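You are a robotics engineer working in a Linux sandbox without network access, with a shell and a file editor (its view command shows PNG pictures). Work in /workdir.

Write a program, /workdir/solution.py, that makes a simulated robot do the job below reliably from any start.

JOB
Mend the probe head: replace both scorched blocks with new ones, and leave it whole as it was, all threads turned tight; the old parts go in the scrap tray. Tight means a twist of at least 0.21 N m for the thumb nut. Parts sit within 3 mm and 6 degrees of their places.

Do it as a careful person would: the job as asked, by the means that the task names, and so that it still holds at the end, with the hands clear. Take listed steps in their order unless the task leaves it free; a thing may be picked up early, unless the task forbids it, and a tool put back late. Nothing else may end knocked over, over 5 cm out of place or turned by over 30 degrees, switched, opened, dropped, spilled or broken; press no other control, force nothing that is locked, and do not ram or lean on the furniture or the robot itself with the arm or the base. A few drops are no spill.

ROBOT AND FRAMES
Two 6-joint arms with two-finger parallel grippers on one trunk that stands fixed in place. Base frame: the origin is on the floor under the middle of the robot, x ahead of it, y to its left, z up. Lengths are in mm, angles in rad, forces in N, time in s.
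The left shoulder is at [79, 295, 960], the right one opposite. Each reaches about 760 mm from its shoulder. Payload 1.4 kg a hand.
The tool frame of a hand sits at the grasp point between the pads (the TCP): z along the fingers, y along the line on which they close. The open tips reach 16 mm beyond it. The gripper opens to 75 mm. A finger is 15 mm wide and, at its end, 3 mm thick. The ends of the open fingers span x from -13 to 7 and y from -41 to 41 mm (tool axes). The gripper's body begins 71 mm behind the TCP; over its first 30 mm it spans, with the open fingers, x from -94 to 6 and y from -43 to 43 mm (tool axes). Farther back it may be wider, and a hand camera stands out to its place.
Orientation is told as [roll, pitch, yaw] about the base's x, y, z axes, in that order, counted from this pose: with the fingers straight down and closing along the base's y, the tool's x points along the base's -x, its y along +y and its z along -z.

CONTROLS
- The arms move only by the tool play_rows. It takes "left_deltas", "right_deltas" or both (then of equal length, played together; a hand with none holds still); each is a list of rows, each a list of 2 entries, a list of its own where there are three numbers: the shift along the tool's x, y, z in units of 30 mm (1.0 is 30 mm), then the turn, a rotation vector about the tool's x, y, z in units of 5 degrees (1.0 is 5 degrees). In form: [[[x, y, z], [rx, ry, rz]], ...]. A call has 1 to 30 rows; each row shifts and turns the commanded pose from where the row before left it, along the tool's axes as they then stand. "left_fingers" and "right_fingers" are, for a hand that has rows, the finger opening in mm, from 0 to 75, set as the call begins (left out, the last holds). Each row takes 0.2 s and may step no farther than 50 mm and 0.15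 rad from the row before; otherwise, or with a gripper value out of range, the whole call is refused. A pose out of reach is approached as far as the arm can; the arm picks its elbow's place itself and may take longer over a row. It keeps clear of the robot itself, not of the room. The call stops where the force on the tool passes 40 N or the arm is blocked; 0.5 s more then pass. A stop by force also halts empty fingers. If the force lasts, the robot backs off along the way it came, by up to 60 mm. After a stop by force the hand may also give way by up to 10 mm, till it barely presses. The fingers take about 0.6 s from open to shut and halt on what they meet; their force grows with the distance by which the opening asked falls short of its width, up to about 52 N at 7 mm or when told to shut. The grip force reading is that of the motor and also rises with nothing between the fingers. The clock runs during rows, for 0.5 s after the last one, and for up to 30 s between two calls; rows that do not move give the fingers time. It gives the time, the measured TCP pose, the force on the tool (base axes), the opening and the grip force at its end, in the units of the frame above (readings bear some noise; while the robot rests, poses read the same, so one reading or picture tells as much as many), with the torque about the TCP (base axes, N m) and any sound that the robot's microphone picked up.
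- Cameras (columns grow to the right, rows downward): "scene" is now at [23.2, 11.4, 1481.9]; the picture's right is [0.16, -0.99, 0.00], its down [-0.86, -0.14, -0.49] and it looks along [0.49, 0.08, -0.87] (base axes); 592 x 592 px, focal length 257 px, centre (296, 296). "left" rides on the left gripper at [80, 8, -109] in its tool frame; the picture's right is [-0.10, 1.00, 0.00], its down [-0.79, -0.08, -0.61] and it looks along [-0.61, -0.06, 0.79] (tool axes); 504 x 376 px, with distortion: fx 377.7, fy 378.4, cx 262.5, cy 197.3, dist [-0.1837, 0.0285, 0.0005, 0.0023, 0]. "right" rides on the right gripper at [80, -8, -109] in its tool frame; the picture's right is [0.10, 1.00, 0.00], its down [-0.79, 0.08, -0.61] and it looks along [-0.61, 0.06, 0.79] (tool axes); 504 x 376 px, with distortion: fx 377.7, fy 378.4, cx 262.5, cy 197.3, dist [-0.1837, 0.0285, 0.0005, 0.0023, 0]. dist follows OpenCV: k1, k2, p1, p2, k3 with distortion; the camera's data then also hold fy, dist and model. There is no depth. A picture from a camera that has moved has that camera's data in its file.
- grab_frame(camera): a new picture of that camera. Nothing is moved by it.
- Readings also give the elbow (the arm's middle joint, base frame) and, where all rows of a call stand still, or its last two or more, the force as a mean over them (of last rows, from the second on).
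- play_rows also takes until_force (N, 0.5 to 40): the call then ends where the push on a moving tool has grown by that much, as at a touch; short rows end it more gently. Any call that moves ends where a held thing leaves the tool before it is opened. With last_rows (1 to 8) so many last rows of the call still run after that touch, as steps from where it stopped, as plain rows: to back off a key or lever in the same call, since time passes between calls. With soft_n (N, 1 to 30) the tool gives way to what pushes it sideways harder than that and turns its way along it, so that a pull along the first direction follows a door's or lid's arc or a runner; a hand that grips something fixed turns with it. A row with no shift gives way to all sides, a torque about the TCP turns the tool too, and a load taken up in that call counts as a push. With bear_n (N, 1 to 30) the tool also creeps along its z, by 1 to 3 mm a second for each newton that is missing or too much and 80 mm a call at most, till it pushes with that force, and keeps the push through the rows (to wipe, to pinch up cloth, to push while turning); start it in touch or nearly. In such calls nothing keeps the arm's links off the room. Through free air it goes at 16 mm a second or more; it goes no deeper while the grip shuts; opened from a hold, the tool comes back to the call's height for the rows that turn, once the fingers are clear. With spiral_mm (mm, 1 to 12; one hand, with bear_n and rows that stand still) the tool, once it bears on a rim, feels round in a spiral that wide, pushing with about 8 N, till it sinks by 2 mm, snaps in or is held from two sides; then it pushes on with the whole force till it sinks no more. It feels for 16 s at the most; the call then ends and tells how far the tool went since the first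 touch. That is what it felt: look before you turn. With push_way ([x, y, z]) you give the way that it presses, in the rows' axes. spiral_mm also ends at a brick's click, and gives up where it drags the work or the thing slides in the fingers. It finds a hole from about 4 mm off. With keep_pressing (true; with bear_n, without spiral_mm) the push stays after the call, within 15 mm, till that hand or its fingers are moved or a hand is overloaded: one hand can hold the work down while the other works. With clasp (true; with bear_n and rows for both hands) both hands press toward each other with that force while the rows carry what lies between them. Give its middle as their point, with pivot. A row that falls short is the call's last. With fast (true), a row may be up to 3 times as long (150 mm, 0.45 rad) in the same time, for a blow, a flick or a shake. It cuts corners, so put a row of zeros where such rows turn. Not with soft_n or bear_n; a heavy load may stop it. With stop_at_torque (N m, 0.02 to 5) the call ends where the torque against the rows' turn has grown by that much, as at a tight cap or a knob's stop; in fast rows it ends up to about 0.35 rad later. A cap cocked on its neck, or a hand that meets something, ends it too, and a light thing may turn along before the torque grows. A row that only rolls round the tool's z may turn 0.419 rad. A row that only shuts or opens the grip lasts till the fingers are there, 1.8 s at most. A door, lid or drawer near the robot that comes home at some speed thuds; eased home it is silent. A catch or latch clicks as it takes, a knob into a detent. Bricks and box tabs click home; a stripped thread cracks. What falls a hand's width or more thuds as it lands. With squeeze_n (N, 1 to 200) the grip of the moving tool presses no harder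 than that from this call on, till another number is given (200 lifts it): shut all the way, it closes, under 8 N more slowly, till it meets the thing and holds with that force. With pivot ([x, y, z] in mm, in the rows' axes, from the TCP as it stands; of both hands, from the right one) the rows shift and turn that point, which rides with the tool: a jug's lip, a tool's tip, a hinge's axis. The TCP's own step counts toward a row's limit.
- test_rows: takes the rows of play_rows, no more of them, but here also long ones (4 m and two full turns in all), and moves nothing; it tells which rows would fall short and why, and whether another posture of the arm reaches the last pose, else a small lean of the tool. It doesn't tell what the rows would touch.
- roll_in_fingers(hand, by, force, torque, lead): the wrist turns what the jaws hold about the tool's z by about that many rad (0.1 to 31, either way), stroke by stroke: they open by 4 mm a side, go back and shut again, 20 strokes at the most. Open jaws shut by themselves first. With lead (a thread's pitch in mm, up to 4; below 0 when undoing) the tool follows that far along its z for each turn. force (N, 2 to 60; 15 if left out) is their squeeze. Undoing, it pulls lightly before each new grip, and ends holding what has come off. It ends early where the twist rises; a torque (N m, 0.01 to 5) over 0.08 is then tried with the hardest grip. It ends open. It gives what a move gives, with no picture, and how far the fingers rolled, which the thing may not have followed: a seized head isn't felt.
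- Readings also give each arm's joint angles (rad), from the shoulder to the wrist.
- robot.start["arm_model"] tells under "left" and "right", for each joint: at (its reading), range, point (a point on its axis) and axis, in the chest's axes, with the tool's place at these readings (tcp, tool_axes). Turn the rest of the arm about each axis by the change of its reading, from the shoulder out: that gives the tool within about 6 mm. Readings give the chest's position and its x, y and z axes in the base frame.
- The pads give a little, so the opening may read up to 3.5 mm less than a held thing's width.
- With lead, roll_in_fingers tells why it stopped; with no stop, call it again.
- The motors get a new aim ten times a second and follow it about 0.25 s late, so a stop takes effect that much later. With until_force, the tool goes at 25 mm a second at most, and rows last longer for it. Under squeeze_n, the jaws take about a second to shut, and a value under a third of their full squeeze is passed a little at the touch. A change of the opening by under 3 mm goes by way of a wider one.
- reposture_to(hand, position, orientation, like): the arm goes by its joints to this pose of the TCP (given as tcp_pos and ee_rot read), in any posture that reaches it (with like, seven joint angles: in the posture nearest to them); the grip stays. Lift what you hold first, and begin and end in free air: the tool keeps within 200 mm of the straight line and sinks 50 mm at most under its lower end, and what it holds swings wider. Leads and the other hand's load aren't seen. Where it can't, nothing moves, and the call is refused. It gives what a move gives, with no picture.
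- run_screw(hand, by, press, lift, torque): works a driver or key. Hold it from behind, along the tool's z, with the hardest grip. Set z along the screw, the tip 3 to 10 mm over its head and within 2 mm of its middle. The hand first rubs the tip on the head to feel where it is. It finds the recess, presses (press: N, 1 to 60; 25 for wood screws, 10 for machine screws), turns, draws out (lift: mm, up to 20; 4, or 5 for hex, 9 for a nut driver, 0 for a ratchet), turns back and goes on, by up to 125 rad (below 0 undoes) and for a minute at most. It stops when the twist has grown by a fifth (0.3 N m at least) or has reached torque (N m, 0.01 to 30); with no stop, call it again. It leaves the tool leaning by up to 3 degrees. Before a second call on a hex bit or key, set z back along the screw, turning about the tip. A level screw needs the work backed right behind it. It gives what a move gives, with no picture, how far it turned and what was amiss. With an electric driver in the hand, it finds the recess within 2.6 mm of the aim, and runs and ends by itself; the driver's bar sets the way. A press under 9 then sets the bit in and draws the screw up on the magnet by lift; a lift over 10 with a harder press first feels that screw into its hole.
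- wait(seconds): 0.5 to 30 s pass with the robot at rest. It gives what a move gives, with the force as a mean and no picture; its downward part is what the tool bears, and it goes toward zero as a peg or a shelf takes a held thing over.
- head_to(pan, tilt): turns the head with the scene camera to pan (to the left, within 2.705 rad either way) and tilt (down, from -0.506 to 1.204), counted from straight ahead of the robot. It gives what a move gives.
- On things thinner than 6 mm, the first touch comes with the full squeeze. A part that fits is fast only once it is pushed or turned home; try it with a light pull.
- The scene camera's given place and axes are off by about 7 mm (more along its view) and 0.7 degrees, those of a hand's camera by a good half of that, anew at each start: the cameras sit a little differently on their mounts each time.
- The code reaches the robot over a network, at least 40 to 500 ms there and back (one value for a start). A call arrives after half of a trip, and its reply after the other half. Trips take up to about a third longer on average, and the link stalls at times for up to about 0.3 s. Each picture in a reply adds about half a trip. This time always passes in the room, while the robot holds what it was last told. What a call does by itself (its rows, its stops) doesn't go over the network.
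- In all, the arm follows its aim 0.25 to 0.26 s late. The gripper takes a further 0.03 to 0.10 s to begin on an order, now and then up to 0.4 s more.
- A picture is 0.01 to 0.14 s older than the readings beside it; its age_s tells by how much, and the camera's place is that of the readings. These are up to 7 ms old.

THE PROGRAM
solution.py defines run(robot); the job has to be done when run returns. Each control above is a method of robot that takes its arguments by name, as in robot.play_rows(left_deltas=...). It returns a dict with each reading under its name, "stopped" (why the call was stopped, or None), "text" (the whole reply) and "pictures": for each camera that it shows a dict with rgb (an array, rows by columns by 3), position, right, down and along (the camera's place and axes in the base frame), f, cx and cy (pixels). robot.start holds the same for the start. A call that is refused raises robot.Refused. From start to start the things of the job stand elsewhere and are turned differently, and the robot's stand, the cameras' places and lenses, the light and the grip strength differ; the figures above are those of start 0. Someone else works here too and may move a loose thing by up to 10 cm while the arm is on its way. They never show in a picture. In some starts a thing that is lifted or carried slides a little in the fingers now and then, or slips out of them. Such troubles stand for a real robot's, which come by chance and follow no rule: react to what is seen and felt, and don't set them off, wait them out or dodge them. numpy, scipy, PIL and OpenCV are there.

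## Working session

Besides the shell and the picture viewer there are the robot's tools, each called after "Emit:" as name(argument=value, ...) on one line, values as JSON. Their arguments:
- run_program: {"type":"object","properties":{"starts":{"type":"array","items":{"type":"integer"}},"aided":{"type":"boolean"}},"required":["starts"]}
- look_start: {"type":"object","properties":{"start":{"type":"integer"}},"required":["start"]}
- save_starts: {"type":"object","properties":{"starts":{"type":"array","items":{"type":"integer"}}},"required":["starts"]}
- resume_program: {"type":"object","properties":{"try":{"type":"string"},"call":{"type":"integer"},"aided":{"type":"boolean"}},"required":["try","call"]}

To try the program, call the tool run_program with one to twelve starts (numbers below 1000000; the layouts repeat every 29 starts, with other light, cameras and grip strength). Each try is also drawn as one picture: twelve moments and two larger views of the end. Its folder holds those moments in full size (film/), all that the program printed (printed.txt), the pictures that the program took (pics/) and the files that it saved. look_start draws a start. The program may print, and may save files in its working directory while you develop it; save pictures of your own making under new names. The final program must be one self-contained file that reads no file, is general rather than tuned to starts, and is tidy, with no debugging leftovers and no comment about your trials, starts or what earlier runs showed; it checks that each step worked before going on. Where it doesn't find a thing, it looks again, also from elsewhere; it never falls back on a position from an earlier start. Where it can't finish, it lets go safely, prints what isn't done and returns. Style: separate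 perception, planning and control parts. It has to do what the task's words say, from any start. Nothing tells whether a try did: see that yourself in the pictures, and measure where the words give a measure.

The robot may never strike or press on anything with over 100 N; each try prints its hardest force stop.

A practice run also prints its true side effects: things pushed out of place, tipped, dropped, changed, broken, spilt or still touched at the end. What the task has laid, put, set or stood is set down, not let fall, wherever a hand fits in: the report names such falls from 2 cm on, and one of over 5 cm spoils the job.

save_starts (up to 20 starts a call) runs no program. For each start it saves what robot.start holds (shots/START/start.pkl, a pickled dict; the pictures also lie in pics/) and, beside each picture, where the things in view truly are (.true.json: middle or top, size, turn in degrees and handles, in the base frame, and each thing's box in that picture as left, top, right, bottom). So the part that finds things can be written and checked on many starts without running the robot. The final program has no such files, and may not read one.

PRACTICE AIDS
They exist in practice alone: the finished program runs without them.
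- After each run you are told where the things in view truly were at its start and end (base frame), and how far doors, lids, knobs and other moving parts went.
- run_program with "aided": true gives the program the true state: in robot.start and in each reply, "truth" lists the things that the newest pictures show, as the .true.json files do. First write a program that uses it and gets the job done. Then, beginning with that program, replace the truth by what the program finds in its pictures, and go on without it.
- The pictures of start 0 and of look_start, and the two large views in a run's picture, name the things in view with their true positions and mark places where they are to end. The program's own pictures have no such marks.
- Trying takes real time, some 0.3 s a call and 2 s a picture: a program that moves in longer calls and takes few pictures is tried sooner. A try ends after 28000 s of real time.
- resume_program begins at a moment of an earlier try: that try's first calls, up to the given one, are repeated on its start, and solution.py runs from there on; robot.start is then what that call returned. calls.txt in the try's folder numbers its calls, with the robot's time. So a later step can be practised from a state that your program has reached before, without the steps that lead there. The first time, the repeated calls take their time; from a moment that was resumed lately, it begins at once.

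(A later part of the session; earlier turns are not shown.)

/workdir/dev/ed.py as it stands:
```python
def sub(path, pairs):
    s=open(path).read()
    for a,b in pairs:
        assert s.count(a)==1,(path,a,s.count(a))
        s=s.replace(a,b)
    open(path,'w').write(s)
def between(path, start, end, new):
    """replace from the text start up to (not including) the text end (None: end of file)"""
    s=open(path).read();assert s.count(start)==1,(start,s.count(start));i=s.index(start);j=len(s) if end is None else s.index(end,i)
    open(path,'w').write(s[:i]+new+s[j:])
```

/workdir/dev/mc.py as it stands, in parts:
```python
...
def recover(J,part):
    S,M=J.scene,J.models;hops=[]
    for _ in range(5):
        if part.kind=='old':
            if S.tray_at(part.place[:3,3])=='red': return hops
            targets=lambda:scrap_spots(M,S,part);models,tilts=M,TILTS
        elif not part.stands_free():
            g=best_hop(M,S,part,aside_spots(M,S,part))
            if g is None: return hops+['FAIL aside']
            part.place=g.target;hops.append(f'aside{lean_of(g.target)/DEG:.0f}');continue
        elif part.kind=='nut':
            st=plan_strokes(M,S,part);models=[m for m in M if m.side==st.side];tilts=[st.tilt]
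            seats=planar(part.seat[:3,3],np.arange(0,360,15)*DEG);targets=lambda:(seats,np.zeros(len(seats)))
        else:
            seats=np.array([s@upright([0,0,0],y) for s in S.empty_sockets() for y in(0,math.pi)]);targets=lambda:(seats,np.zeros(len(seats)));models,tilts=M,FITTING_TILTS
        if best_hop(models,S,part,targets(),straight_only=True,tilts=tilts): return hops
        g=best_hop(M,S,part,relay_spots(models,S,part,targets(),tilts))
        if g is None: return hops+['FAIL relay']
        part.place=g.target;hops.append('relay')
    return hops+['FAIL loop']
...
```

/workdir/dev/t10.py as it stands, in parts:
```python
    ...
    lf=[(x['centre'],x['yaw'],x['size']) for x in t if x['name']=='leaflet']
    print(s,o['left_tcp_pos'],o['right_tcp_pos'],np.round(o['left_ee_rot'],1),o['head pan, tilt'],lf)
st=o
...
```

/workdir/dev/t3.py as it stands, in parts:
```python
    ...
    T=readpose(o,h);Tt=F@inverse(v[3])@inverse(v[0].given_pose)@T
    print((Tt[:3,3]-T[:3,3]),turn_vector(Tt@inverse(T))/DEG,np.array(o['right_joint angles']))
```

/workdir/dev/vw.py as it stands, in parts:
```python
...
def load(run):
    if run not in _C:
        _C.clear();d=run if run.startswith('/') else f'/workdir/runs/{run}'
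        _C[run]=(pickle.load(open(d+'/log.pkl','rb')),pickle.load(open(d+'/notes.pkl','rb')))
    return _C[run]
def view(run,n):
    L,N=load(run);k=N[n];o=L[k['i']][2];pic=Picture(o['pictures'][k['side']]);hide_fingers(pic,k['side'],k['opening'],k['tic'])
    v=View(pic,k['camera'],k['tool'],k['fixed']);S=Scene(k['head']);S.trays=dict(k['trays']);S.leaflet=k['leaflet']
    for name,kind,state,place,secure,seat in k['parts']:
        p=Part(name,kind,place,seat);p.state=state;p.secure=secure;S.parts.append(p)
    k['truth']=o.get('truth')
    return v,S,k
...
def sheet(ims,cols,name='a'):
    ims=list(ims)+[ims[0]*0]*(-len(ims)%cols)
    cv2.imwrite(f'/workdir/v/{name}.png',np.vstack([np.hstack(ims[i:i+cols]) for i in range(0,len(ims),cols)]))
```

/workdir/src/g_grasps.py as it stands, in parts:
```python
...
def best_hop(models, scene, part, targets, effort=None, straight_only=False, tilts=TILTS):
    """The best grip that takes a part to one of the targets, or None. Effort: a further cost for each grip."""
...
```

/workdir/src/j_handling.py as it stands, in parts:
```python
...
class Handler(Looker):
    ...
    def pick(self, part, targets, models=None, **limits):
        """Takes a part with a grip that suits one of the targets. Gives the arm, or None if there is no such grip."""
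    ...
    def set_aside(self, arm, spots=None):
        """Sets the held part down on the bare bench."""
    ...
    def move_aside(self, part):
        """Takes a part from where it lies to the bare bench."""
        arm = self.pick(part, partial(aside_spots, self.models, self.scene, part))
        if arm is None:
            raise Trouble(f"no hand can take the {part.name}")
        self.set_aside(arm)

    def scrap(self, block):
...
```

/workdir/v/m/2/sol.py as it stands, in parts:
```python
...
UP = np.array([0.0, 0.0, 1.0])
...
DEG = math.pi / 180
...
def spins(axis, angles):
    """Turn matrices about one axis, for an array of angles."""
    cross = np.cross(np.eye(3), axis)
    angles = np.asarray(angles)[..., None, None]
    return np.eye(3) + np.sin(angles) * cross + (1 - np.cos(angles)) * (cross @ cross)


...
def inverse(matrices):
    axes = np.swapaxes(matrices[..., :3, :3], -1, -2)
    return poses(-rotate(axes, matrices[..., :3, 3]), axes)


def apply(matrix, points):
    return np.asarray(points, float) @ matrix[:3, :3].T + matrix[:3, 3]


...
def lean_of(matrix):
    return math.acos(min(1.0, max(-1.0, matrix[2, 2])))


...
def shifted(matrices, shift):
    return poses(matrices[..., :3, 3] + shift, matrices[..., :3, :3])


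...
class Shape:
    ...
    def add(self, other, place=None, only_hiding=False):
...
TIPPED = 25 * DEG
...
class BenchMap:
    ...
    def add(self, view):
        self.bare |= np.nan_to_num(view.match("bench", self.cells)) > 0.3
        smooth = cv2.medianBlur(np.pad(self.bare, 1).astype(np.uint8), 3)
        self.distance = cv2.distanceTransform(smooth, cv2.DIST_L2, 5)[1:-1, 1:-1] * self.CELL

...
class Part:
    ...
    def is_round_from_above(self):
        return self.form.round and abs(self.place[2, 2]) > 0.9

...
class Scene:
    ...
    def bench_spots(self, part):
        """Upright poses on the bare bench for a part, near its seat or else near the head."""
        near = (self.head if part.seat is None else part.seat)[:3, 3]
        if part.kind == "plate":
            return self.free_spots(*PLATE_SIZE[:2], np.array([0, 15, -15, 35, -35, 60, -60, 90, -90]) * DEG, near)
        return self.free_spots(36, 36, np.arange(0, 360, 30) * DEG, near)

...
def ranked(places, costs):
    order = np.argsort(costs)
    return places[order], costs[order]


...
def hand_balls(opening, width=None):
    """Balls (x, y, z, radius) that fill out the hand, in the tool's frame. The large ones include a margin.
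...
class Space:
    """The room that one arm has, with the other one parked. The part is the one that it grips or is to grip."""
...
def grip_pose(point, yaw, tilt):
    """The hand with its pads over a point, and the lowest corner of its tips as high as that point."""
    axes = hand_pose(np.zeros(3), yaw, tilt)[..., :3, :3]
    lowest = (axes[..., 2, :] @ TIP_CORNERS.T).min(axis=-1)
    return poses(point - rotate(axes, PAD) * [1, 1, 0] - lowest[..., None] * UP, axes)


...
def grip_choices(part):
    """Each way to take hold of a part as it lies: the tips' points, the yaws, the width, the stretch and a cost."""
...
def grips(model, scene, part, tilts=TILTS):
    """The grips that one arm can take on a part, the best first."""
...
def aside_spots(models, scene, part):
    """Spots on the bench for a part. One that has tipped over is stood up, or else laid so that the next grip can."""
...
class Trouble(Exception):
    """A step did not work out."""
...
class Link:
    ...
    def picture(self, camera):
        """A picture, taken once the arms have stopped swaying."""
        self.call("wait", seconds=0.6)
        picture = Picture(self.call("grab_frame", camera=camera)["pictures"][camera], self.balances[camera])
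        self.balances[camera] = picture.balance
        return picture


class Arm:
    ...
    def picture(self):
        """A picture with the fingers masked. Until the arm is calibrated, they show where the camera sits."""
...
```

```bash
cd /workdir/dev && cat ed.py && cat > p1.py <<'E'
from ed import *
between('g_grasps','def grip_choices(part):','def grips(model','''def grip_choices(part):
    """Each way to take hold of a part as it lies: the tips' points, the yaws, the width, the stretch and a cost."""
    form, place = part.form, part.place
    underside = apply(place, form.middle)[2] - np.abs(place[2, :3]) @ form.size / 2
    free, tipped = part.state == "loose" and not form.long, lean_of(place) > TIPPED
    if part.is_round_from_above():
        sides, stretches = [(np.arange(0, 360, 15) * DEG, 1)], [(0, 0)]
    else:
        sides = [(math.atan2(place[1, axis], place[0, axis]) + np.array([-90, 90]) * DEG, axis)
                 for axis in (*form.grip_axes, 2) if abs(place[2, axis]) < 0.4]
        stretches = list(itertools.product((0, 12, 24, 36, 45), (0, 6))) if free else [(0, 0)]
    lifts = form.tip_heights + ((0.5 * form.size[1],) if tipped and not part.is_round_from_above() else ())
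    for (rank, lift), (yaws, axis), (skew, short) in itertools.product(enumerate(lifts), sides, stretches):
        width, endwise = np.ptp(form.corners[:, axis]), axis == 2
        middle = apply(place, UP * width / 2 if endwise else form.middle)
        yaws = np.unique(np.add.outer(yaws, [-skew * DEG, skew * DEG]))
        points = np.r_[middle[:2], underside + lift] - short * spins(UP, yaws)[:, :, 0]
        yield points, yaws, width, (skew * DEG, short or endwise), 0.4 * rank + skew / 10 + short / 3 + 5 * endwise


''')
between('g_grasps','def aside_spots(','def scrap_spots','''def aside_spots(models, scene, part):
    """Spots on the bench for a part. One that has tipped over is stood up, or else laid where the next grip can."""
    places, costs = (values[:3000] for values in scene.bench_spots(part))
    options, axes = [(places, costs)], part.place[:3, :3]
    rests = [] if lean_of(part.place) < TIPPED else [spins([0, 1, 0], 90 * DEG), axes] if axes[2, 2] < -0.9 else [axes]
    for rank, rest in enumerate(map(part.form.resting, rests), 1):
        lying, tilt = places @ rest, min(lean_of(rest) / 2, 45 * DEG)
        top = lying[:, :3, 0 if rest[2, 2] < -0.9 else 2]
        tips, yaws = places[:, :3, 3] + UP * 3.5, np.arctan2(-top[:, 1], -top[:, 0])
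        onward = np.min([Space(model, scene, 45, part).costs(tools) for model in models
                         for tools in (grip_pose(tips, yaws, tilt), grip_pose(tips, yaws + math.pi, -tilt))], axis=0)
        options.append((lying, costs + onward + 5 * rank))
    places, costs = (np.concatenate(values) for values in zip(*options))
    return ranked(places[np.isfinite(costs)], costs[np.isfinite(costs)])


''')
E
python p1.py; export OMP_NUM_THREADS=1 OPENBLAS_NUM_THREADS=1; (timeout 500 python mc.py nut 120 > ../v/mc_nut.txt 2>&1 &  timeout 500 python mc.py new 100 > ../v/mc_new.txt 2>&1; wait); grep -c . ../v/mc_nut.txt ../v/mc_new.txt; grep "FAIL\|BAD\|Error" ../v/mc_nut.txt ../v/mc_new.txt | cut -d: -f2-; grep -n "def ring" -A12 ../src/*.py
```

```text
def sub(path, pairs):
    s=open(path).read()
    for a,b in pairs:
        assert s.count(a)==1,(path,a,s.count(a))
        s=s.replace(a,b)
    open(path,'w').write(s)
def between(path, start, end, new):
    """replace from the text start up to (not including) the text end (None: end of file)"""
    s=open(path).read();assert s.count(start)==1,(start,s.count(start));i=s.index(start);j=len(s) if end is None else s.index(end,i)
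    open(path,'w').write(s[:i]+new+s[j:])
../v/mc_nut.txt:115
../v/mc_new.txt:85
4 start149 [ 55. -31.  21.] lean 180 yaw 64 pushed 4 tray None ['FAIL aside'] 1s
18 start159 [-75.  27.  26.] lean 0 yaw 6 pushed 0 tray None ['FAIL aside'] 1s
30 start139 [103. 127.  14.] lean 90 yaw -141 pushed 0 tray None ['FAIL aside'] 1s
33 start159 [-110.  -37.   21.] lean 180 yaw 47 pushed 0 tray None ['FAIL aside'] 1s
40 start145 [ 95. -34.  21.] lean 180 yaw -54 pushed 0 tray None ['FAIL aside'] 1s
42 start138 [ 82. -29.  21.] lean 180 yaw 58 pushed 0 tray None ['FAIL aside'] 1s
65 start148 [-68. -40.  29.] lean 45 yaw -125 pushed 14 tray None ['FAIL aside'] 1s
79 start139 [118.  16.  26.] lean 0 yaw -45 pushed 10 tray None ['FAIL aside'] 0s
112 start151 [-118.   10.   21.] lean 180 yaw 73 pushed 21 tray None ['FAIL aside'] 1s
BAD 9 of 114
6 start158 [195. -14.  17.] lean 61 yaw -107 pushed 0 tray None ['FAIL aside'] 1s
10 start153 [70. 27. 29.] lean 55 yaw -177 pushed 40 tray None ['FAIL aside'] 0s
13 start159 [63. 26. 30.] lean 90 yaw 115 pushed 14 tray None ['FAIL aside'] 0s
16 start118 [218.  89.  15.] lean 90 yaw -172 pushed 38 tray green ['FAIL aside'] 1s
22 start150 [208.  62.  12.] lean 90 yaw 113 pushed 37 tray None ['FAIL aside'] 1s
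26 start155 [223.  21.  21.] lean 61 yaw -28 pushed 18 tray green ['FAIL aside'] 1s
27 start121 [215.  72.  14.] lean 55 yaw 59 pushed 15 tray None ['FAIL aside'] 1s
35 start139 [-67.   9.  30.] lean 90 yaw 180 pushed 0 tray None ['FAIL aside'] 0s
37 start148 [205.   4.  16.] lean 90 yaw -43 pushed 22 tray green ['FAIL aside'] 1s
38 start152 [-4. 26. 29.] lean 55 yaw 148 pushed 37 tray None ['FAIL aside'] 1s
48 start139 [77. 19. 32.] lean 61 yaw 130 pushed 29 tray None ['FAIL aside'] 0s
49 start121 [133. -35.  15.] lean 90 yaw 140 pushed 31 tray None ['FAIL aside'] 1s
50 start153 [ 96. -30.  27.] lean 90 yaw 19 pushed 0 tray None ['FAIL aside'] 0s
55 start164 [228.  97.  16.] lean 90 yaw 39 pushed 0 tray green ['FAIL aside'] 1s
61 start158 [ 31. -17.  27.] lean 90 yaw 145 pushed 9 tray None ['FAIL aside'] 0s
62 start158 [ 91. -26.  32.] lean 61 yaw 108 pushed 0 tray None ['FAIL aside'] 0s
66 start162 [286.  25.  18.] lean 55 yaw 172 pushed 0 tray green ['FAIL aside'] 1s
74 start151 [20. 30. 29.] lean 55 yaw -36 pushed 34 tray None ['FAIL aside'] 0s
75 start147 [27.  7. 29.] lean 55 yaw 90 pushed 18 tray None ['FAIL aside'] 1s
76 start145 [73. 27. 32.] lean 61 yaw -114 pushed 0 tray None ['FAIL aside'] 1s
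82 start149 [178.  -5.  16.] lean 90 yaw 149 pushed 0 tray green ['FAIL aside'] 0s
85 start149 [66. 26. 30.] lean 90 yaw 60 pushed 35 tray None ['FAIL aside'] 0s
88 start118 [65. 27. 30.] lean 90 yaw -136 pushed 30 tray None ['FAIL aside'] 0s
93 start164 [140.  80.  12.] lean 90 yaw 129 pushed 0 tray None ['FAIL aside'] 0s
94 start121 [65. 27. 30.] lean 90 yaw -131 pushed 37 tray None ['FAIL aside'] 1s
98 start156 [203.  31.  12.] lean 90 yaw -100 pushed 24 tray None ['FAIL aside'] 0s
BAD 26 of 84
../src/b_vision.py:182:def ring(length, width, height=0.0, step=10.0):
../src/b_vision.py-183-    """Points round a rectangle."""
../src/b_vision.py-184-    corners = rectangle(length, width)
../src/b_vision.py-185-    sides = [np.linspace(a, b, max(2, round(np.linalg.norm(b - a) / step)), endpoint=False)
../src/b_vision.py-186-             for a, b in zip(corners, np.roll(corners, -1, axis=0))]
../src/b_vision.py-187-    return np.column_stack([np.vstack(sides), np.full(sum(map(len, sides)), height)])
../src/b_vision.py-188-
../src/b_vision.py-189-
../src/b_vision.py-190-class Outline:
../src/b_vision.py-191-    """The edge points of a shape that a picture should show, for one pose in the camera's frame."""
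../src/b_vision.py-192-
../src/b_vision.py-193-    def __init__(self, picture, shape, place, border=3):
../src/b_vision.py-194-        eye = inverse(place)[:3, 3]Traceback (most recent call last):
  File "/workdir/dev/p1.py", line 2, in <module>
    between('g_grasps','def grip_choices(part):','def grips(model','''def grip_choices(part):
    ~~~~~~~^^^^^^^^^^^^^^^^^^^^^^^^^^^^^^^^^^^^^^^^^^^^^^^^^^^^^^^^^^^^^^^^^^^^^^^^^^^^^^^^^^
        """Each way to take hold of a part as it lies: the tips' points, the yaws, the width, the stretch and a cost."""
        ^^^^^^^^^^^^^^^^^^^^^^^^^^^^^^^^^^^^^^^^^^^^^^^^^^^^^^^^^^^^^^^^^^^^^^^^^^^^^^^^^^^^^^^^^^^^^^^^^^^^^^^^^^^^^^^^
    ...<17 lines>...
    
    
    ''')
    ^^^^
  File "/workdir/dev/ed.py", line 9, in between
    s=open(path).read();assert s.count(start)==1,(start,s.count(start));i=s.index(start);j=len(s) if end is None else s.index(end,i)
      ~~~~^^^^^^
FileNotFoundError: [Errno 2] No such file or directory: 'g_grasps'
```

```bash
cd /workdir/dev && sed -i "s#between('g_grasps'#between('../src/g_grasps.py'#" p1.py && python p1.py && export OMP_NUM_THREADS=1 OPENBLAS_NUM_THREADS=1 && (timeout 500 python mc.py nut 120 > ../v/mc_nut.txt 2>&1 &  timeout 500 python mc.py new 100 > ../v/mc_new.txt 2>&1; wait); grep -c . ../v/mc_nut.txt ../v/mc_new.txt; grep "FAIL\|BAD\|Error" ../v/mc_nut.txt ../v/mc_new.txt | cut -d: -f2-
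```

```text
../v/mc_nut.txt:59
../v/mc_new.txt:56
4 start149 [ 55. -31.  21.] lean 180 yaw 64 pushed 4 tray None ['FAIL aside'] 1s
7 start162 [141. -26.   6.] lean 180 yaw 136 pushed 23 tray None ['aside180', 'aside180', 'aside180', 'aside180', 'aside180', 'FAIL loop'] 16s
9 start158 [144. -61.   6.] lean 180 yaw 105 pushed 0 tray None ['aside180', 'aside180', 'aside180', 'aside180', 'aside180', 'FAIL loop'] 23s
13 start159 [105. -10.  47.] lean 180 yaw -4 pushed 0 tray None ['aside180', 'aside180', 'aside180', 'aside180', 'aside180', 'FAIL loop'] 18s
14 start148 [138. -60.   6.] lean 180 yaw 33 pushed 12 tray None ['aside180', 'aside180', 'aside180', 'aside180', 'aside180', 'FAIL loop'] 18s
18 start159 [-75.  27.  26.] lean 0 yaw 6 pushed 0 tray None ['FAIL aside'] 1s
22 start150 [-166.   25.    6.] lean 180 yaw 76 pushed 0 tray None ['aside180', 'aside180', 'aside180', 'aside180', 'aside180', 'FAIL loop'] 28s
24 start157 [-154.  -45.   14.] lean 90 yaw 87 pushed 0 tray None ['aside90', 'aside90', 'aside90', 'aside90', 'aside90', 'FAIL loop'] 42s
26 start155 [-181.  -16.    6.] lean 180 yaw -165 pushed 0 tray None ['aside180', 'aside180', 'aside180', 'aside180', 'aside180', 'FAIL loop'] 20s
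28 start147 [78. -5. 47.] lean 180 yaw 135 pushed 7 tray None ['aside180', 'aside180', 'aside180', 'aside180', 'aside180', 'FAIL loop'] 15s
33 start159 [-110.  -37.   21.] lean 180 yaw 47 pushed 0 tray None ['aside180', 'aside180', 'aside180', 'aside180', 'aside180', 'FAIL loop'] 11s
35 start139 [-69. -17.  47.] lean 180 yaw 146 pushed 35 tray None ['aside180', 'aside180', 'aside180', 'aside180', 'aside180', 'FAIL loop'] 16s
38 start152 [-168.  -50.    6.] lean 180 yaw -47 pushed 0 tray None ['aside180', 'aside180', 'aside180', 'aside180', 'aside180', 'FAIL loop'] 15s
40 start145 [ 95. -34.  21.] lean 180 yaw -54 pushed 0 tray None ['FAIL aside'] 1s
42 start138 [ 82. -29.  21.] lean 180 yaw 58 pushed 0 tray None ['FAIL aside'] 1s
43 start118 [144. -53.   6.] lean 180 yaw -85 pushed 0 tray None ['aside180', 'aside180', 'aside180', 'aside180', 'aside180', 'FAIL loop'] 19s
45 start162 [158. -59.   6.] lean 180 yaw 61 pushed 0 tray None ['aside180', 'aside180', 'aside180', 'aside180', 'aside180', 'FAIL loop'] 12s
46 start118 [ 175. -138.    6.] lean 180 yaw 100 pushed 0 tray None ['aside180', 'aside180', 'aside180', 'aside180', 'aside180', 'FAIL loop'] 22s
56 start157 [124. -76.   6.] lean 180 yaw -51 pushed 44 tray None ['aside180', 'aside180', 'aside180', 'aside180', 'aside180', 'FAIL loop'] 17s
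61 start158 [-95.  75.   6.] lean 180 yaw 134 pushed 0 tray None ['aside180', 'aside180', 'aside180', 'aside180', 'aside180', 'FAIL loop'] 14s
32 start159 [170.  -5.  15.] lean 90 yaw 124 pushed 0 tray None ['aside90', 'aside90', 'aside90', 'aside90', 'aside0', 'FAIL loop'] 26s
```

```bash
cd /workdir/dev && cat > p1.py <<'E'
from ed import *
between('../src/g_grasps.py','def aside_spots(','def scrap_spots','''def ways_to_lie(part):
    """The axes with which a part may be set down, the best first: upright, on the way to that, or as it lies."""
    axes = part.place[:3, :3]
    on_side = [spins([0, 1, 0], 90 * DEG)] if axes[2, 2] < -0.9 else []
    return [np.eye(3)] + on_side + ([axes] if lean_of(axes) > TIPPED else [])


def aside_spots(models, scene, part, ways=3):
    """Spots on the bench for a part, in the first so many ways to lie. Where it isn't upright, a grip can go on."""
    places, costs = scene.bench_spots(part)
    options = [(places, costs)]
    for rank, rest in enumerate(map(part.form.resting, ways_to_lie(part)[1:ways]), 1):
        lying, tilt = places[:3000] @ rest, min(lean_of(rest) / 2, 45 * DEG)
        top = lying[:, :3, 0 if rest[2, 2] < -0.9 else 2]
        tips, yaws = places[:3000, :3, 3] + UP * 3.5, np.arctan2(-top[:, 1], -top[:, 0])
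        onward = np.min([Space(model, scene, 45, part).costs(tools) for model in models
                         for tools in (grip_pose(tips, yaws, tilt), grip_pose(tips, yaws + math.pi, -tilt))], axis=0)
        options.append((lying, costs[:3000] + onward + 10 * rank))
    places, costs = (np.concatenate(values) for values in zip(*options))
    return ranked(places[np.isfinite(costs)], costs[np.isfinite(costs)])


''')
sub('../src/j_handling.py',[('''        arm = self.pick(part, partial(aside_spots, self.models, self.scene, part))
        if arm is None:
            raise Trouble(f"no hand can take the {part.name}")
        self.set_aside(arm)
''','''        for ways, _ in enumerate(ways_to_lie(part), 1):
            arm = self.pick(part, partial(aside_spots, self.models, self.scene, part, ways))
            if arm:
                return self.set_aside(arm)
        raise Trouble(f"no hand can take the {part.name}")
''')])
sub('mc.py',[("g=best_hop(M,S,part,aside_spots(M,S,part))","g=next(filter(None,(best_hop(M,S,part,aside_spots(M,S,part,w+1)) for w in range(len(ways_to_lie(part))))),None)")])
E
python p1.py && grep -n "def lean_of" -A4 ../src/a_geometry.py && export OMP_NUM_THREADS=1 OPENBLAS_NUM_THREADS=1 && (timeout 550 python mc.py nut 120 > ../v/mc_nut.txt 2>&1 &  timeout 550 python mc.py new 100 > ../v/mc_new.txt 2>&1; wait); grep -c . ../v/mc_nut.txt ../v/mc_new.txt; grep "FAIL\|BAD\|Error" ../v/mc_nut.txt ../v/mc_new.txt | cut -d: -f2-
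```

```text
75:def lean_of(matrix):
76-    return math.acos(min(1.0, max(-1.0, matrix[2, 2])))
77-
78-
79-def wrap(angle, period=2 * math.pi):
../v/mc_nut.txt:79
../v/mc_new.txt:76
4 start149 [ 55. -31.  21.] lean 180 yaw 64 pushed 4 tray None ['FAIL aside'] 2s
18 start159 [-75.  27.  26.] lean 0 yaw 6 pushed 0 tray None ['FAIL aside'] 0s
40 start145 [ 95. -34.  21.] lean 180 yaw -54 pushed 0 tray None ['FAIL aside'] 2s
42 start138 [ 82. -29.  21.] lean 180 yaw 58 pushed 0 tray None ['FAIL aside'] 2s
79 start139 [118.  16.  26.] lean 0 yaw -45 pushed 10 tray None ['FAIL aside'] 0s
```

```bash
cd /workdir/dev && cat > p1.py <<'E'
from ed import *
sub('../src/g_grasps.py',[("sides, stretches = [(np.arange(0, 360, 15) * DEG, 1)], [(0, 0)]","sides, stretches = [(np.arange(0, 360, 15) * DEG, 1)], [(0, 0), (0, -4)]"),
("stretches = list(itertools.product((0, 12, 24, 36, 45), (0, 6))) if free else [(0, 0)]","stretches = list(itertools.product((0, 12, 24, 36, 45), (0, 6)))"),
("in itertools.product(enumerate(lifts), sides, stretches):","in itertools.product(enumerate(lifts), sides,\n                                                                       stretches if free else [(0, 0)]):"),
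("skew / 10 + short / 3 + 5 * endwise","skew / 10 + abs(short) / 3 + 5 * endwise")])
E
python p1.py && OMP_NUM_THREADS=1 python mc.py nut 4,18,40,42,79,112, ; cd .. && python dev/build.py dev runs/024_start161/ck_67.pkl && cat dev/build.py
```

```text
4 start149 [ 55. -31.  21.] lean 180 yaw 64 pushed 4 tray None ['FAIL aside'] 3s
18 start159 [-75.  27.  26.] lean 0 yaw 6 pushed 0 tray None ['FAIL aside'] 1s
40 start145 [ 95. -34.  21.] lean 180 yaw -54 pushed 0 tray None ['aside90', 'aside0'] 11s
42 start138 [ 82. -29.  21.] lean 180 yaw 58 pushed 0 tray None ['FAIL aside'] 3s
79 start139 [118.  16.  26.] lean 0 yaw -45 pushed 10 tray None ['aside0'] 1s
112 start151 [-118.   10.   21.] lean 180 yaw 73 pushed 21 tray None ['FAIL aside'] 2s
BAD 4 of 6
"""build.py [final | dev [checkpoint] [extra.py]]"""
import glob,sys
s='\n\n'.join(open(f).read() for f in sorted(glob.glob('/workdir/src/[a-z]_*.py')))
if sys.argv[1]=='dev':
    ck=[a for a in sys.argv[2:] if a.endswith('.pkl')]
    s+=open('/workdir/dev/tail.py').read()+f'CK={("/workdir/"+ck[0] if ck else None)!r}\n'
    for a in sys.argv[2:]:
        if a.endswith('.py'): s+=open(a).read()
open('/workdir/solution.py','w').write(s)
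```

Emit:
resume_program(try="024_start161", call=67, aided=false)

```text
start 161: the program ran to its end; ended at 941 s after 458 calls; force stops 0; side effects: none; picture: runs/025_start161/film.png
truly, at the start (base frame, mm): guard plate middle [460.0, -35.0, 757.0], turned -45.0 degrees; probe block middle [722.0, -171.0, 743.0], turned 82.0 degrees; probe block middle [446.0, -22.0, 747.0], turned -45.0 degrees; probe block middle [704.0, -100.0, 743.0], turned 88.0 degrees; probe block middle [500.0, -76.0, 747.0], turned -45.0 degrees; thumb nut middle [393.0, 31.0, 769.0], turned -45.0 degrees; thumb nut middle [526.0, -102.0, 769.0], turned -45.0 degrees; scorched block middle [419.0, 5.0, 747.0], turned -45.0 degrees; scorched block middle [473.0, -49.0, 747.0], turned -45.0 degrees; scrap tray top [269.0, 124.0, 724.0], turned -47.0 degrees; scrap tray middle [269.0, 124.0, 735.0], turned -47.0 degrees; leaflet middle [497.0, 197.0, 853.0], turned -51.0 degrees
truly, at the end (base frame, mm): 
truly, parts that move: mailer right lid wing turns from 90 (shut) to 0 (open) degrees: 0 at the start, 0 to 0 on the way, 0 at the end; mailer right front ear turns from 90 (shut) to 0 (open) degrees: -0 at the start, -0 to -0 on the way, -0 at the end; mailer back wall turns from 90 (shut) to 0 (open) degrees: -0 at the start, -0 to -0 on the way, -0 at the end
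Could not stand the left thumb nut on the bench: the left thumb nut slipped out of the fingers.
Could not stand the left thumb nut on the bench: the fingers met something on their way down to the left thumb nut.
Could not stand the left thumb nut on the bench: the fingers met something on their way down to the left thumb nut.
Could not stand the left thumb nut on the bench: the fingers met something on their way down to the left thumb nut.
Could not stand the left thumb nut on the bench: the fingers met something on their way down to the left thumb nut.
Could not fit the spare block 2: the spare block 2 slipped out of the fingers.
Could not screw the left thumb nut on tight: no hand can take the left thumb nut to its place.
Could not screw the left thumb nut on tight: no hand can take the left thumb nut to its place.
Could not screw the left thumb nut on tight: no hand can take the left thumb nut to its place.
Could not screw the left thumb nut on tight: no hand can take the left thumb nut to its place.
Could not screw the left thumb nut on tight: no hand can take the left thumb nut to its place.
Not done: the left thumb nut tight.
```

```bash
cd /workdir && dev/tc 025_start161 1 85; grep -n "slipped" -B6 -A22 runs/025_start161/trace.txt | sed -n 30,70p | cut -c1-170
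```

```text
STEP stand the left thumb nut on the bench from call 67 t 150.9
[68] l park<travel tcp [-440.1 82.4 269.3] lag [2.5 0.9 0.6] F [1 0 -1] w 75.0 
[69] r travel<calibrate f=75 tcp [-14.7 8.2 186.5] lag [-0.1 1.8 0.6] F [-5 -2 0] w 75.0 
[71] LOOK r calibrate<pick<move_aside fixed=True [-1.4 5.5 3.7] [1.22 -2.09 -1.42] tilt 13
[72] r travel<calibrate f=75 tcp [2.7 1.3 128.8] lag [-0.5 -1.3 0.3] F [2 0 1] w 75.0 
[74] LOOK r calibrate<pick<move_aside fixed=True [-2.3 0 -2] [0.63 0.26 -0.24] tilt 11
[75] r travel<pick f=40 tcp [-178.2 -8.2 62.8] lag [-0.1 0.5 -1.3] F [0 0 1] w 40.9 
[77] LOOK r make_sure_of<pick<move_aside fixed=True [-0.1 -1.5 0] [0.08 -0.15 -0.23] tilt 0
 see left thumb nut True [0.1 0 0] 0.0 dz 0.0
[78] r move<take f=40 tcp [-177.9 -8.2 38.6] lag [-0.2 0.6 -2.1] F [-1 -3 1] w 40.9 
[79] r take<pick tcp [-178.2 -8.6 24.4] lag [0.5 0.8 -1.4] F [0 -1 1] w 40.9 
[80] r settle<take tcp [-178.2 -8.6 24.4] lag [0.5 0.8 -0.6] F [-1 -1 0] w 40.9 
[81] r settle<take tcp [-177.6 -7.8 24.4] lag [-0.5 0.6 0.2] F [-2 -2 0] w 40.9 
[82] r set_fingers<take f=0 tcp [-177.6 -6.6 24.3] lag [-1.3 -0.3 0.3] F [2 2 4] w 27.1 
[83] r take<pick tcp [-177.3 -7.6 38.5] lag [-1 0.7 4] F [0 0 -2] w 27.1 load [-177.1 -7.8 31.2] 
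[84] r travel<put_down tcp [-141.1 -61.2 52.1] lag [0 0 0] F [-1 1 0] w 0.0 load [-140.9 -61.3 44.8] stopped in row 8 (right hand): the held 
TROUBLE the left thumb nut slipped out of the fingers
STEP find the left thumb nut from call 84 t 194.8
[85] r travel<views_of f=75 tcp [-152 -61.3 141.9] lag [0.2 0 1.2] F [3 2 0] w 74.8 
[87] LOOK r views_of<views_round<search fixed=True [-1 1.8 0] [-0.25 -0.1 0.06] tilt 11
 tray red [0.7 0.6] -0.1
 rise None reckoned 8.3
 sighting left thumb nut ([-174.9, -10.9, 17], 180)
[88] r travel<views_of f=75 tcp [-166.7 -12.1 66.4] lag [-0.1 1.7 -0.2] F [-2 -4 1] w 74.8 
[90] LOOK r views_of<search fixed=True [0.7 -1 -0.2] [-0.07 0.05 -0.13] tilt 11
 tray red [-0.4 -0.2] 0.1
 rise None reckoned 8.3
 sighting left thumb nut ([-175.3, -11.2, 17], 180)
STEP stand the left thumb nut on the bench from call 90 t 202.3
[91] r travel<pick f=40 tcp [-176.9 -11.4 60.7] lag [0.6 -0.3 0.8] F [-1 -1 0] w 40.9 
[93] LOOK r make_sure_of<pick<move_aside fixed=True [-0.5 2 0.4] [0.19 -0.01 0.09] tilt 1
 see left thumb nut True [0.3 0 0] -0.0 dz -0.1
[94] r move<take f=40 tcp [-176.5 -11.4 39.5] lag [0.6 0.1 -3] F [-1 0 1] w 40.9 
[95] r settle<take tcp [-176.7 -11.3 36.8] lag [0.7 -0.2 -2.4] F [0 2 1] w 40.9 
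[96] r take<pick tcp [-177.2 -11.7 24.2] lag [1.5 -0.4 -1.6] F [-2 -2 0] w 40.9 
[97] r settle<take tcp [-178 -11 24.5] lag [1.5 -1.4 -1] F [1 0 1] w 40.9 
[98] r settle<take tcp [-176.3 -12.7 23.6] lag [2.5 0 0.6] F [2 2 0] w 40.9 
[99] r set_fingers<take f=0 tcp [-176.5 -12.4 23.7] lag [2.4 -0.4 0.5] F [2 2 0] w 27.1 
[100] r take<pick tcp [-176.5 -12.6 38.5] lag [2.3 -0.1 3.7] F [0 1 -1] w 27.1 load [-175.1 -12.6 31.8] 
[101] r travel<put_down tcp [179.1 -72.9 42.8] lag [1.2 1.4 -1.2] F [-4 -1 0] w 27.1 load [180.1 -73.9 36.1] 
[103] LOOK r look_with_load<put_down<set_aside<move_aside fixed=False [0.3 0 -0.3] [0 0 0] tilt 0
 hold ([-0.5, 0.1, -0.6], [0 , 0.4, 0]) 
[104] r move<put_down tcp [178.1 -70.8 31.3] lag [0.5 -0.3 -1.3] F [0 0 1] w 27.1 load [179.5 -72.1 25.2] 
[105] r sink<put_down tcp [177.8 -71.6 26] lag [1.3 0 -1.2] F [1 1 -1] w 27.1 load [179.2 -72.9 19.9] 
[106] r sink<put_down tcp [177.9 -71.8 24.6] lag [1.4 0.2 -1.8] F [1 1 4] w 27.1 load [179.3 -73.1 18.5] 
[107] r sink<put_down tcp [178.2 -71.9 24.5] lag [1.2 0.5 -3] F [-4 -1 4] w 27.1 load [179.6 -73.2 18.4] 
[108] r sink<put_down tcp [177.8 -71.9 24.1] lag [1.5 0.2 -3.9] F [2 -1 8] w 27.1 load [179.2 -73.2 18] 
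[109] r let_go<put_down tcp [177.9 -71.9 24.8] lag [1.4 0.3 -2.6] F [2 0 4] w 27.1 
[110] r set_fingers<let_go f=36 tcp [177.9 -72.1 23.6] lag [1.6 0.4 -1.5] F [0 0 2] w 36.1 
[111] r let_go<put_down tcp [177 -72.1 50.3] lag [1.9 0 1.8] F [-2 0 0] w 36.1 
STEP stand the left thumb nut on the bench from call 111 t 237.1
[112] r travel<pick f=40 tcp [186.2 -88.1 54.2] lag [1.5 0.2 0.6] F [1 -1 0] w 40.9 
[114] LOOK r make_sure_of<pick<move_aside fixed=True [-1.7 1.1 2.5] [-0.2 0.08 0.39] tilt 41
 see left thumb nut True [-0.4 -0.4 0] -0.0 dz -2.3
[115] r move<take f=40 tcp [182.2 -79 35.6] lag [-0.1 -0.3 0.1] F [-3 2 2] w 40.9 
[116] r take<pick tcp [181.7 -79.4 27.6] lag [0 0 0] F [0 0 3] w 40.9 stopped in row 4 (right hand): the force
TROUBLE the fingers met something on their way down to the left thumb nut
[117] r come_clear tcp [179.7 -78.7 49.1] lag [0.7 -1.7 3.3] F [0 -1 -2] w 40.9 
STEP stand the left thumb nut on the bench from call 117 t 249.9
[118] r travel<pick f=40 tcp [185.9 -87.5 52.2] lag [0.7 -0.9 2.7] F [0 0 -2] w 40.9 
[120] LOOK r make_sure_of<pick<move_aside fixed=True [0.3 0 1.7] [-0.07 0.25 0.04] tilt 42
 see left thumb nut True [0.3 0.1 0] 0.0 dz -2.3
[121] r move<take f=40 tcp [182.4 -79.1 36.3] lag [0.1 0.1 -0.6] F [0 0 1] w 40.9 
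[122] r take<pick tcp [182.9 -78.8 27.3] lag [0 0 0] F [0 -1 2] w 40.9 stopped in row 4 (right hand): the force
TROUBLE the fingers met something on their way down to the left thumb nut
[123] r come_clear tcp [181.1 -78.9 51.3] lag [1 -1 0.8] F [3 0 -2] w 40.9 
STEP stand the left thumb nut on the bench from call 123 t 261.8
[124] r travel<pick f=40 tcp [186.2 -86.2 52.7] lag [-0.1 -1.4 2.3] F [-1 1 -1] w 40.9 
[126] LOOK r make_sure_of<pick<move_aside fixed=True [0.2 0.4 2.6] [0.02 0.14 0.05] tilt 42
 see left thumb nut True [0 0.1 0] 0.0 dz -2.2
[127] r move<take f=40 tcp [181 -79.9 37] lag [1.6 -0.2 -1.3] F [-1 0 1] w 40.9 
[128] r settle<take tcp [182.5 -78.8 37.1] lag [1 -0.1 -1.4] F [-3 0 1] w 40.9 
[129] r take<pick tcp [182.1 -78.3 27.2] lag [0 0 0] F [1 -2 1] w 40.9 stopped in row 4 (right hand): the force
TROUBLE the fingers met something on their way down to the left thumb nut
[130] r come_clear tcp [183.8 -77.7 50] lag [-1.9 0.9 2] F [2 -1 -1] w 40.9 
STEP stand the left thumb nut on the bench from call 130 t 273.9
[131] r travel<pick f=40 tcp [188.6 -86.1 52.8] lag [-1.9 0.2 2.1] F [0 0 -1] w 40.9 
[133] LOOK r make_sure_of<pick<move_aside fixed=True [0.6 -0.2 1.9] [0.02 0.16 0.07] tilt 42
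 see left thumb nut True [0.1 0.1 0] -0.0 dz -2.0
[134] r move<take f=40 tcp [183.6 -78 34.8] lag [-1.4 0.3 0.8] F [-3 0 1] w 40.9 
[135] r settle<take tcp [181.4 -78.9 33.3] lag [-0.2 -0.4 2.3] F [3 0 -2] w 40.9 
[136] r take<pick tcp [182.4 -79.1 25.6] lag [-0.7 0.4 -3.5] F [-5 0 9] w 40.7 
TROUBLE the fingers met something on their way down to the left thumb nut
[137] r come_clear tcp [181.9 -79.9 49.1] lag [0 0.8 1.4] F [2 0 0] w 40.9 
STEP unscrew the right thumb nut from call 137 t 285.5
--
305-      see spare block 2 True [1.1 2.3 0. ] -0.2 dz -1.9
306-[352] t=652 r move<take<pick<fetch n=1 f=36 tcp [ 161.9 -130.8   59.8] lag [ 1.1  0.1 -2.3] [ 0.   0.  -0.2] F [-2. -1.  1.] Tz 0.03 w 35.9  
307-[353] t=654 r nudge<take<pick<fetch n=5  tcp [ 161.6 -130.2   28.3] lag [ 1.  -0.6 -2.3] [ 0.   0.2 -0.2] F [-1. -0.  1.] Tz -0.01 w 35.9  
308-[354] t=655 r set_fingers<take<pick<fetch n=1 f=0 tcp [ 162.3 -130.7   27.9] lag [ 0.8  0.2 -1.9] [-0.1  0.2  0. ] F [ 0. -1.  1.] Tz 0.01 w 22.9  
309-[355] t=656 r nudge<take<pick<fetch n=4  tcp [ 162.2 -130.5   42.2] lag [ 0.7 -0.   1.6] [-0.1  0.1  0. ] F [ 0.  0. -1.] Tz 0.03 w 22.9 load [ 163.5 -130.5   14.3] 
310-[356] t=659 r travel<align<fit<fit_spare n=27  tcp [ 138.6 -122.9   93.2] lag [0. 0. 0.] [0. 0. 0.] F [ 3. -0. -0.] Tz 0.02 w 0.0 load [ 139.8 -122.3   65.3] stopped 
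311:TROUBLE the spare block 2 slipped out of the fingers
312-STEP find the spare block 2 from call 356 t 658.8
313-[357] t=661 r travel<views_of<views_round<search n=7 f=75 tcp [ 129.5 -120.5  142.8] lag [0.6 1.  0.3] [ 0.1  0.3 -0.5] F [-2. -0. -0.] Tz 0.02 w 75.0  
314-[359] LOOK r views_of<views_round<search<traced fixed=True [ 1.6  1.3 -0.7] [-0.21 -0.09  0.23] tilt 11
315-      tray green [-18.8 -73.6] -0.5
316-      seat rise None
317-      sighting spare block 2 (array([ 163.6, -129.5,   -0. ]), 0)
318-[360] t=668 r travel<views_of<search<traced n=4 f=75 tcp [ 168.9 -131.9   78.1] lag [ 1.4 -0.6 -3.1] [-0.1 -0.1  0.1] F [-4.  0. -1.] Tz -0.02 w 75.0  
319-[362] LOOK r views_of<search<traced fixed=True [ 0.2 -0.6  0.9] [ 0.04 -0.13  0.02] tilt 12
320-      seat rise None
321-      sighting spare block 2 (array([ 164. , -130.3,   -0. ]), 0)
322-STEP fit the spare block 2 from call 362 t 669.8
323-[363] t=676 r travel<pick<fetch<fit n=4 f=36 tcp [ 161.  -128.8   64.4] lag [ 0.4 -2.4  0.1] [-0.4 -0.2  0.3] F [ 4.  1. -0.] Tz 0.01 w 36.1  
324-[365] LOOK r make_sure_of<pick<fetch<fit fixed=False [-0.1 -0.  -0.2] [ 0.  0. -0.] tilt 0
325-      see spare block 2 True [0.3 0.9 0. ] 0.1 dz -2.2
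326-[366] t=679 r move<take<pick<fetch n=1 f=36 tcp [ 162.4 -128.2   59.5] lag [-0.7 -1.1 -2. ] [-0.4  0.1  0.5] F [-0. -0.  1.] Tz 0.0 w 36.1  
327-[367] t=681 r nudge<take<pick<fetch n=5  tcp [ 161.9 -129.    28.8] lag [ 0.2 -1.  -2.6] [-0.4 -0.1  0.4] F [-3. -1.  1.] Tz 0.0 w 36.1  
328-[368] t=682 r set_fingers<take<pick<fetch n=1 f=0 tcp [ 162.5 -129.    28.3] lag [-0.2 -0.5 -2. ] [-0.3  0.2  0.3] F [ 1. -0.  2.] Tz -0.03 w 22.9  
329-[369] t=684 r nudge<take<pick<fetch n=4  tcp [ 163.7 -127.8   43.1] lag [-1.9 -0.5  1. ] [-0.2  0.3  0.3] F [ 3.  0. -1.] Tz -0.02 w 22.9 load [ 164.9 -127.7   14.9] 
330-[370] t=690 r travel<align<fit<fit_spare n=27  tcp [18.9  1.8 78.5] lag [-0.5 -2.1 -2.3] [-0.1  0.1  0.3] F [-0. -0.  1.] Tz -0.02 w 22.9 load [17.8  2.  50.3] 
331-[372] LOOK r look_with_load<align<fit<fit_spare fixed=True [ 2.2 -2.   0.7] [ 0.5   0.48 -0.17] tilt 1
332-      hold (array([-0.1,  0.1,  0.2]), array([ 0.2,  1.2, -0.1])) 
333-[373] t=693 r nudge<settle<align<fit n=1  tcp [21.4 -1.  76.2] lag [ 0.7 -0.5  1.1] [ 0.2 -0.2  0.2] F [ 0. -1. -0.] Tz 0.0 w 22.9 load [19.8 -1.  47.7] 
```

```bash
cd /workdir && cat > dev/a_tmp.py <<'E'
from vw import *
L,N=load('025_start161')
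ims=[]
for n in (114,133):
    v,S,k=view('025_start161',n)
    T=v.tool;print(n,'tool',np.round(T,2),'tilt sign',T[2,0])
    ims.append(cv2.resize(v.picture.rgb[...,::-1].clip(0,255).astype(np.uint8),None,fx=1.4,fy=1.4))
for n in (115,116,122,129,135,136):
    o=L[n-67][2];print(n,o['right_tcp_pos'],o['right_ee_rot'],o['right_ft_force'],o['right_torque'],o['right_joint angles'],o['right_elbow'],o['text'][:330].replace('\n',' '))
T2=shifted(T,[0,0,0]);T2[:3,3]=apply(S.head,[182.4,-79.1,25.6])
B=hand_balls(41);P=apply(T2,B[:,:3]);z=P[:,2]-720-B[:,3]
for i in np.argsort(z)[:6]: print(B[i],z[i].round(1))
print('body',np.round(z[-14:],1))
print('trays',{c:(inverse(S.head)@p)[:3,3].round() for c,p in S.trays.items()})
sheet(ims,2)
E
cd dev && python a_tmp.py; grep -h "tilt 4[0-9]" ../runs/018*/trace.txt | head
```

```text
114 tool [[   0.19    0.97    0.17  528.05]
 [   0.73   -0.25    0.64 -224.32]
 [   0.66    0.     -0.75  776.75]
 [   0.      0.      0.      1.  ]] tilt sign 0.6615740364522756
133 tool [[   0.2     0.97    0.17  533.58]
 [   0.72   -0.26    0.64 -225.87]
 [   0.67   -0.     -0.74  774.76]
 [   0.      0.      0.      1.  ]] tilt sign 0.6670714083919668
115 [535.2, -215.8, 747.9] [-0.044, 0.717, -1.848] [-3.2, 1.7, 2.5] [0.0, 0.03, 0.0] [-0.122, 1.075, 0.0, 1.461, 0.529, 0.857, 1.738] [309.9, -331.0, 1085.0] clock: 246.3 left_tcp_pos: [206.8, 332.7, 988.9] left_ee_rot: [-0.039, 0.012, 0.25] left_ft_force: [-0.1, -0.9, -0.8] left_torque: [0.03, -0.02, 0.0] left_gripper_width: 75.0 left_grasp_force: 0.0 left_joint angles: [-0.258, -0.286, 0.0, 2.037, 1.403, 1.532, -0.01] left_elbow: [7.1, 286.0, 1212.8] right_tcp_pos: [535.2, -215.8, 
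116 [534.6, -215.7, 739.8] [-0.047, 0.728, -1.852] [0.4, 0.3, 3.2] [-0.34, 0.04, -0.07] [-0.126, 1.1, 0.0, 1.461, 0.506, 0.845, 1.738] [312.9, -332.0, 1080.1] clock: 248.1 left_tcp_pos: [206.8, 332.7, 988.9] left_ee_rot: [-0.039, 0.012, 0.25] left_ft_force: [0.5, 0.6, 0.3] left_torque: [0.0, -0.03, 0.0] left_gripper_width: 75.0 left_grasp_force: 0.1 left_joint angles: [-0.258, -0.286, 0.0, 2.037, 1.403, 1.532, -0.01] left_elbow: [7.1, 286.0, 1212.8] right_tcp_pos: [534.6, -215.7, 739.
122 [535.6, -216.2, 740.0] [-0.044, 0.73, -1.852] [0.1, -1.1, 1.8] [-0.24, 0.02, -0.09] [-0.126, 1.101, 0.0, 1.456, 0.504, 0.843, 1.738] [313.0, -332.0, 1080.0] clock: 260.0 left_tcp_pos: [206.8, 332.7, 988.9] left_ee_rot: [-0.039, 0.012, 0.25] left_ft_force: [-0.1, -0.1, 0.4] left_torque: [-0.02, 0.0, -0.01] left_gripper_width: 75.0 left_grasp_force: 0.1 left_joint angles: [-0.258, -0.286, 0.0, 2.037, 1.403, 1.532, -0.01] left_elbow: [7.1, 286.0, 1212.8] right_tcp_pos: [535.6, -216.2, 
129 [535.5, -215.8, 739.7] [-0.035, 0.728, -1.847] [1.3, -1.5, 0.8] [-0.37, 0.06, -0.1] [-0.124, 1.096, 0.0, 1.466, 0.49, 0.846, 1.742] [313.1, -332.1, 1081.1] clock: 272.0 left_tcp_pos: [206.8, 332.7, 988.9] left_ee_rot: [-0.039, 0.012, 0.25] left_ft_force: [0.2, 0.3, 0.3] left_torque: [-0.01, -0.01, 0.02] left_gripper_width: 75.0 left_grasp_force: 0.1 left_joint angles: [-0.258, -0.286, 0.0, 2.037, 1.403, 1.532, -0.01] left_elbow: [7.1, 286.0, 1212.8] right_tcp_pos: [535.5, -215.8, 7
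135 [534.2, -215.7, 746.0] [-0.029, 0.726, -1.84] [3.2, 0.0, -2.4] [-0.01, 0.02, 0.02] [-0.124, 1.073, 0.0, 1.482, 0.497, 0.848, 1.738] [310.0, -331.1, 1086.0] clock: 282.2 left_tcp_pos: [206.8, 332.7, 988.9] left_ee_rot: [-0.039, 0.012, 0.25] left_ft_force: [0.0, -0.2, -0.4] left_torque: [0.03, 0.0, 0.01] left_gripper_width: 75.0 left_grasp_force: 0.1 left_joint angles: [-0.258, -0.286, 0.0, 2.037, 1.403, 1.532, -0.01] left_elbow: [7.1, 286.0, 1212.8] right_tcp_pos: [534.2, -215.7, 74
136 [534.7, -216.5, 738.2] [-0.033, 0.726, -1.843] [-5.0, 0.1, 8.9] [-0.9, 0.06, -0.35] [-0.126, 1.098, 0.0, 1.47, 0.487, 0.848, 1.738] [312.9, -332.1, 1079.9] clock: 283.6 left_tcp_pos: [206.8, 332.7, 988.9] left_ee_rot: [-0.039, 0.012, 0.25] left_ft_force: [1.1, 0.2, -0.3] left_torque: [0.0, 0.0, -0.01] left_gripper_width: 75.0 left_grasp_force: 0.1 left_joint angles: [-0.26, -0.286, 0.0, 2.037, 1.403, 1.532, -0.01] left_elbow: [7.1, 286.0, 1212.8] right_tcp_pos: [534.7, -216.5, 738.
[-6.  21.7 17.5  0. ] 8.5
[-6.  20.5 17.5  0. ] 8.5
[ -6.  -20.5  17.5   0. ] 8.6
[ -6.  -21.7  17.5   0. ] 8.6
[-11.   22.1  12.    0. ] 9.3
[-11.   20.5  12.    0. ] 9.3
body [ 15.3  15.3  15.3  38.7  38.7  38.6  62.   62.   62.  138.4 123.4  51.8  89.1 117. ]
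trays {'green': array([235., 101.,  -0.]), 'red': array([-248.,  -22.,   -0.])}
[71] LOOK l make_sure_of<pick<move_aside<traced fixed=True [ 1.2 -1.2 -2. ] [0.39 0.57 0.11] tilt 45
[78] LOOK l look_with_load<put_down<set_aside<move_aside fixed=True [-0.9  1.1  0.7] [ 0.02 -0.2   0.02] tilt 43
[95] LOOK r make_sure_of<pick<move_aside<traced fixed=False [-0.3 -0.2 -0.7] [-0.06  0.03 -0.07] tilt 46
[109] LOOK r make_sure_of<pick<move_aside<traced fixed=False [-0.1  0.1  0. ] [ 0. -0. -0.] tilt 46
[118] LOOK r look_with_load<put_down<set_aside<move_aside fixed=True [ 2.4  6.  -2.9] [-0.2  -0.22 -0.  ] tilt 44
```

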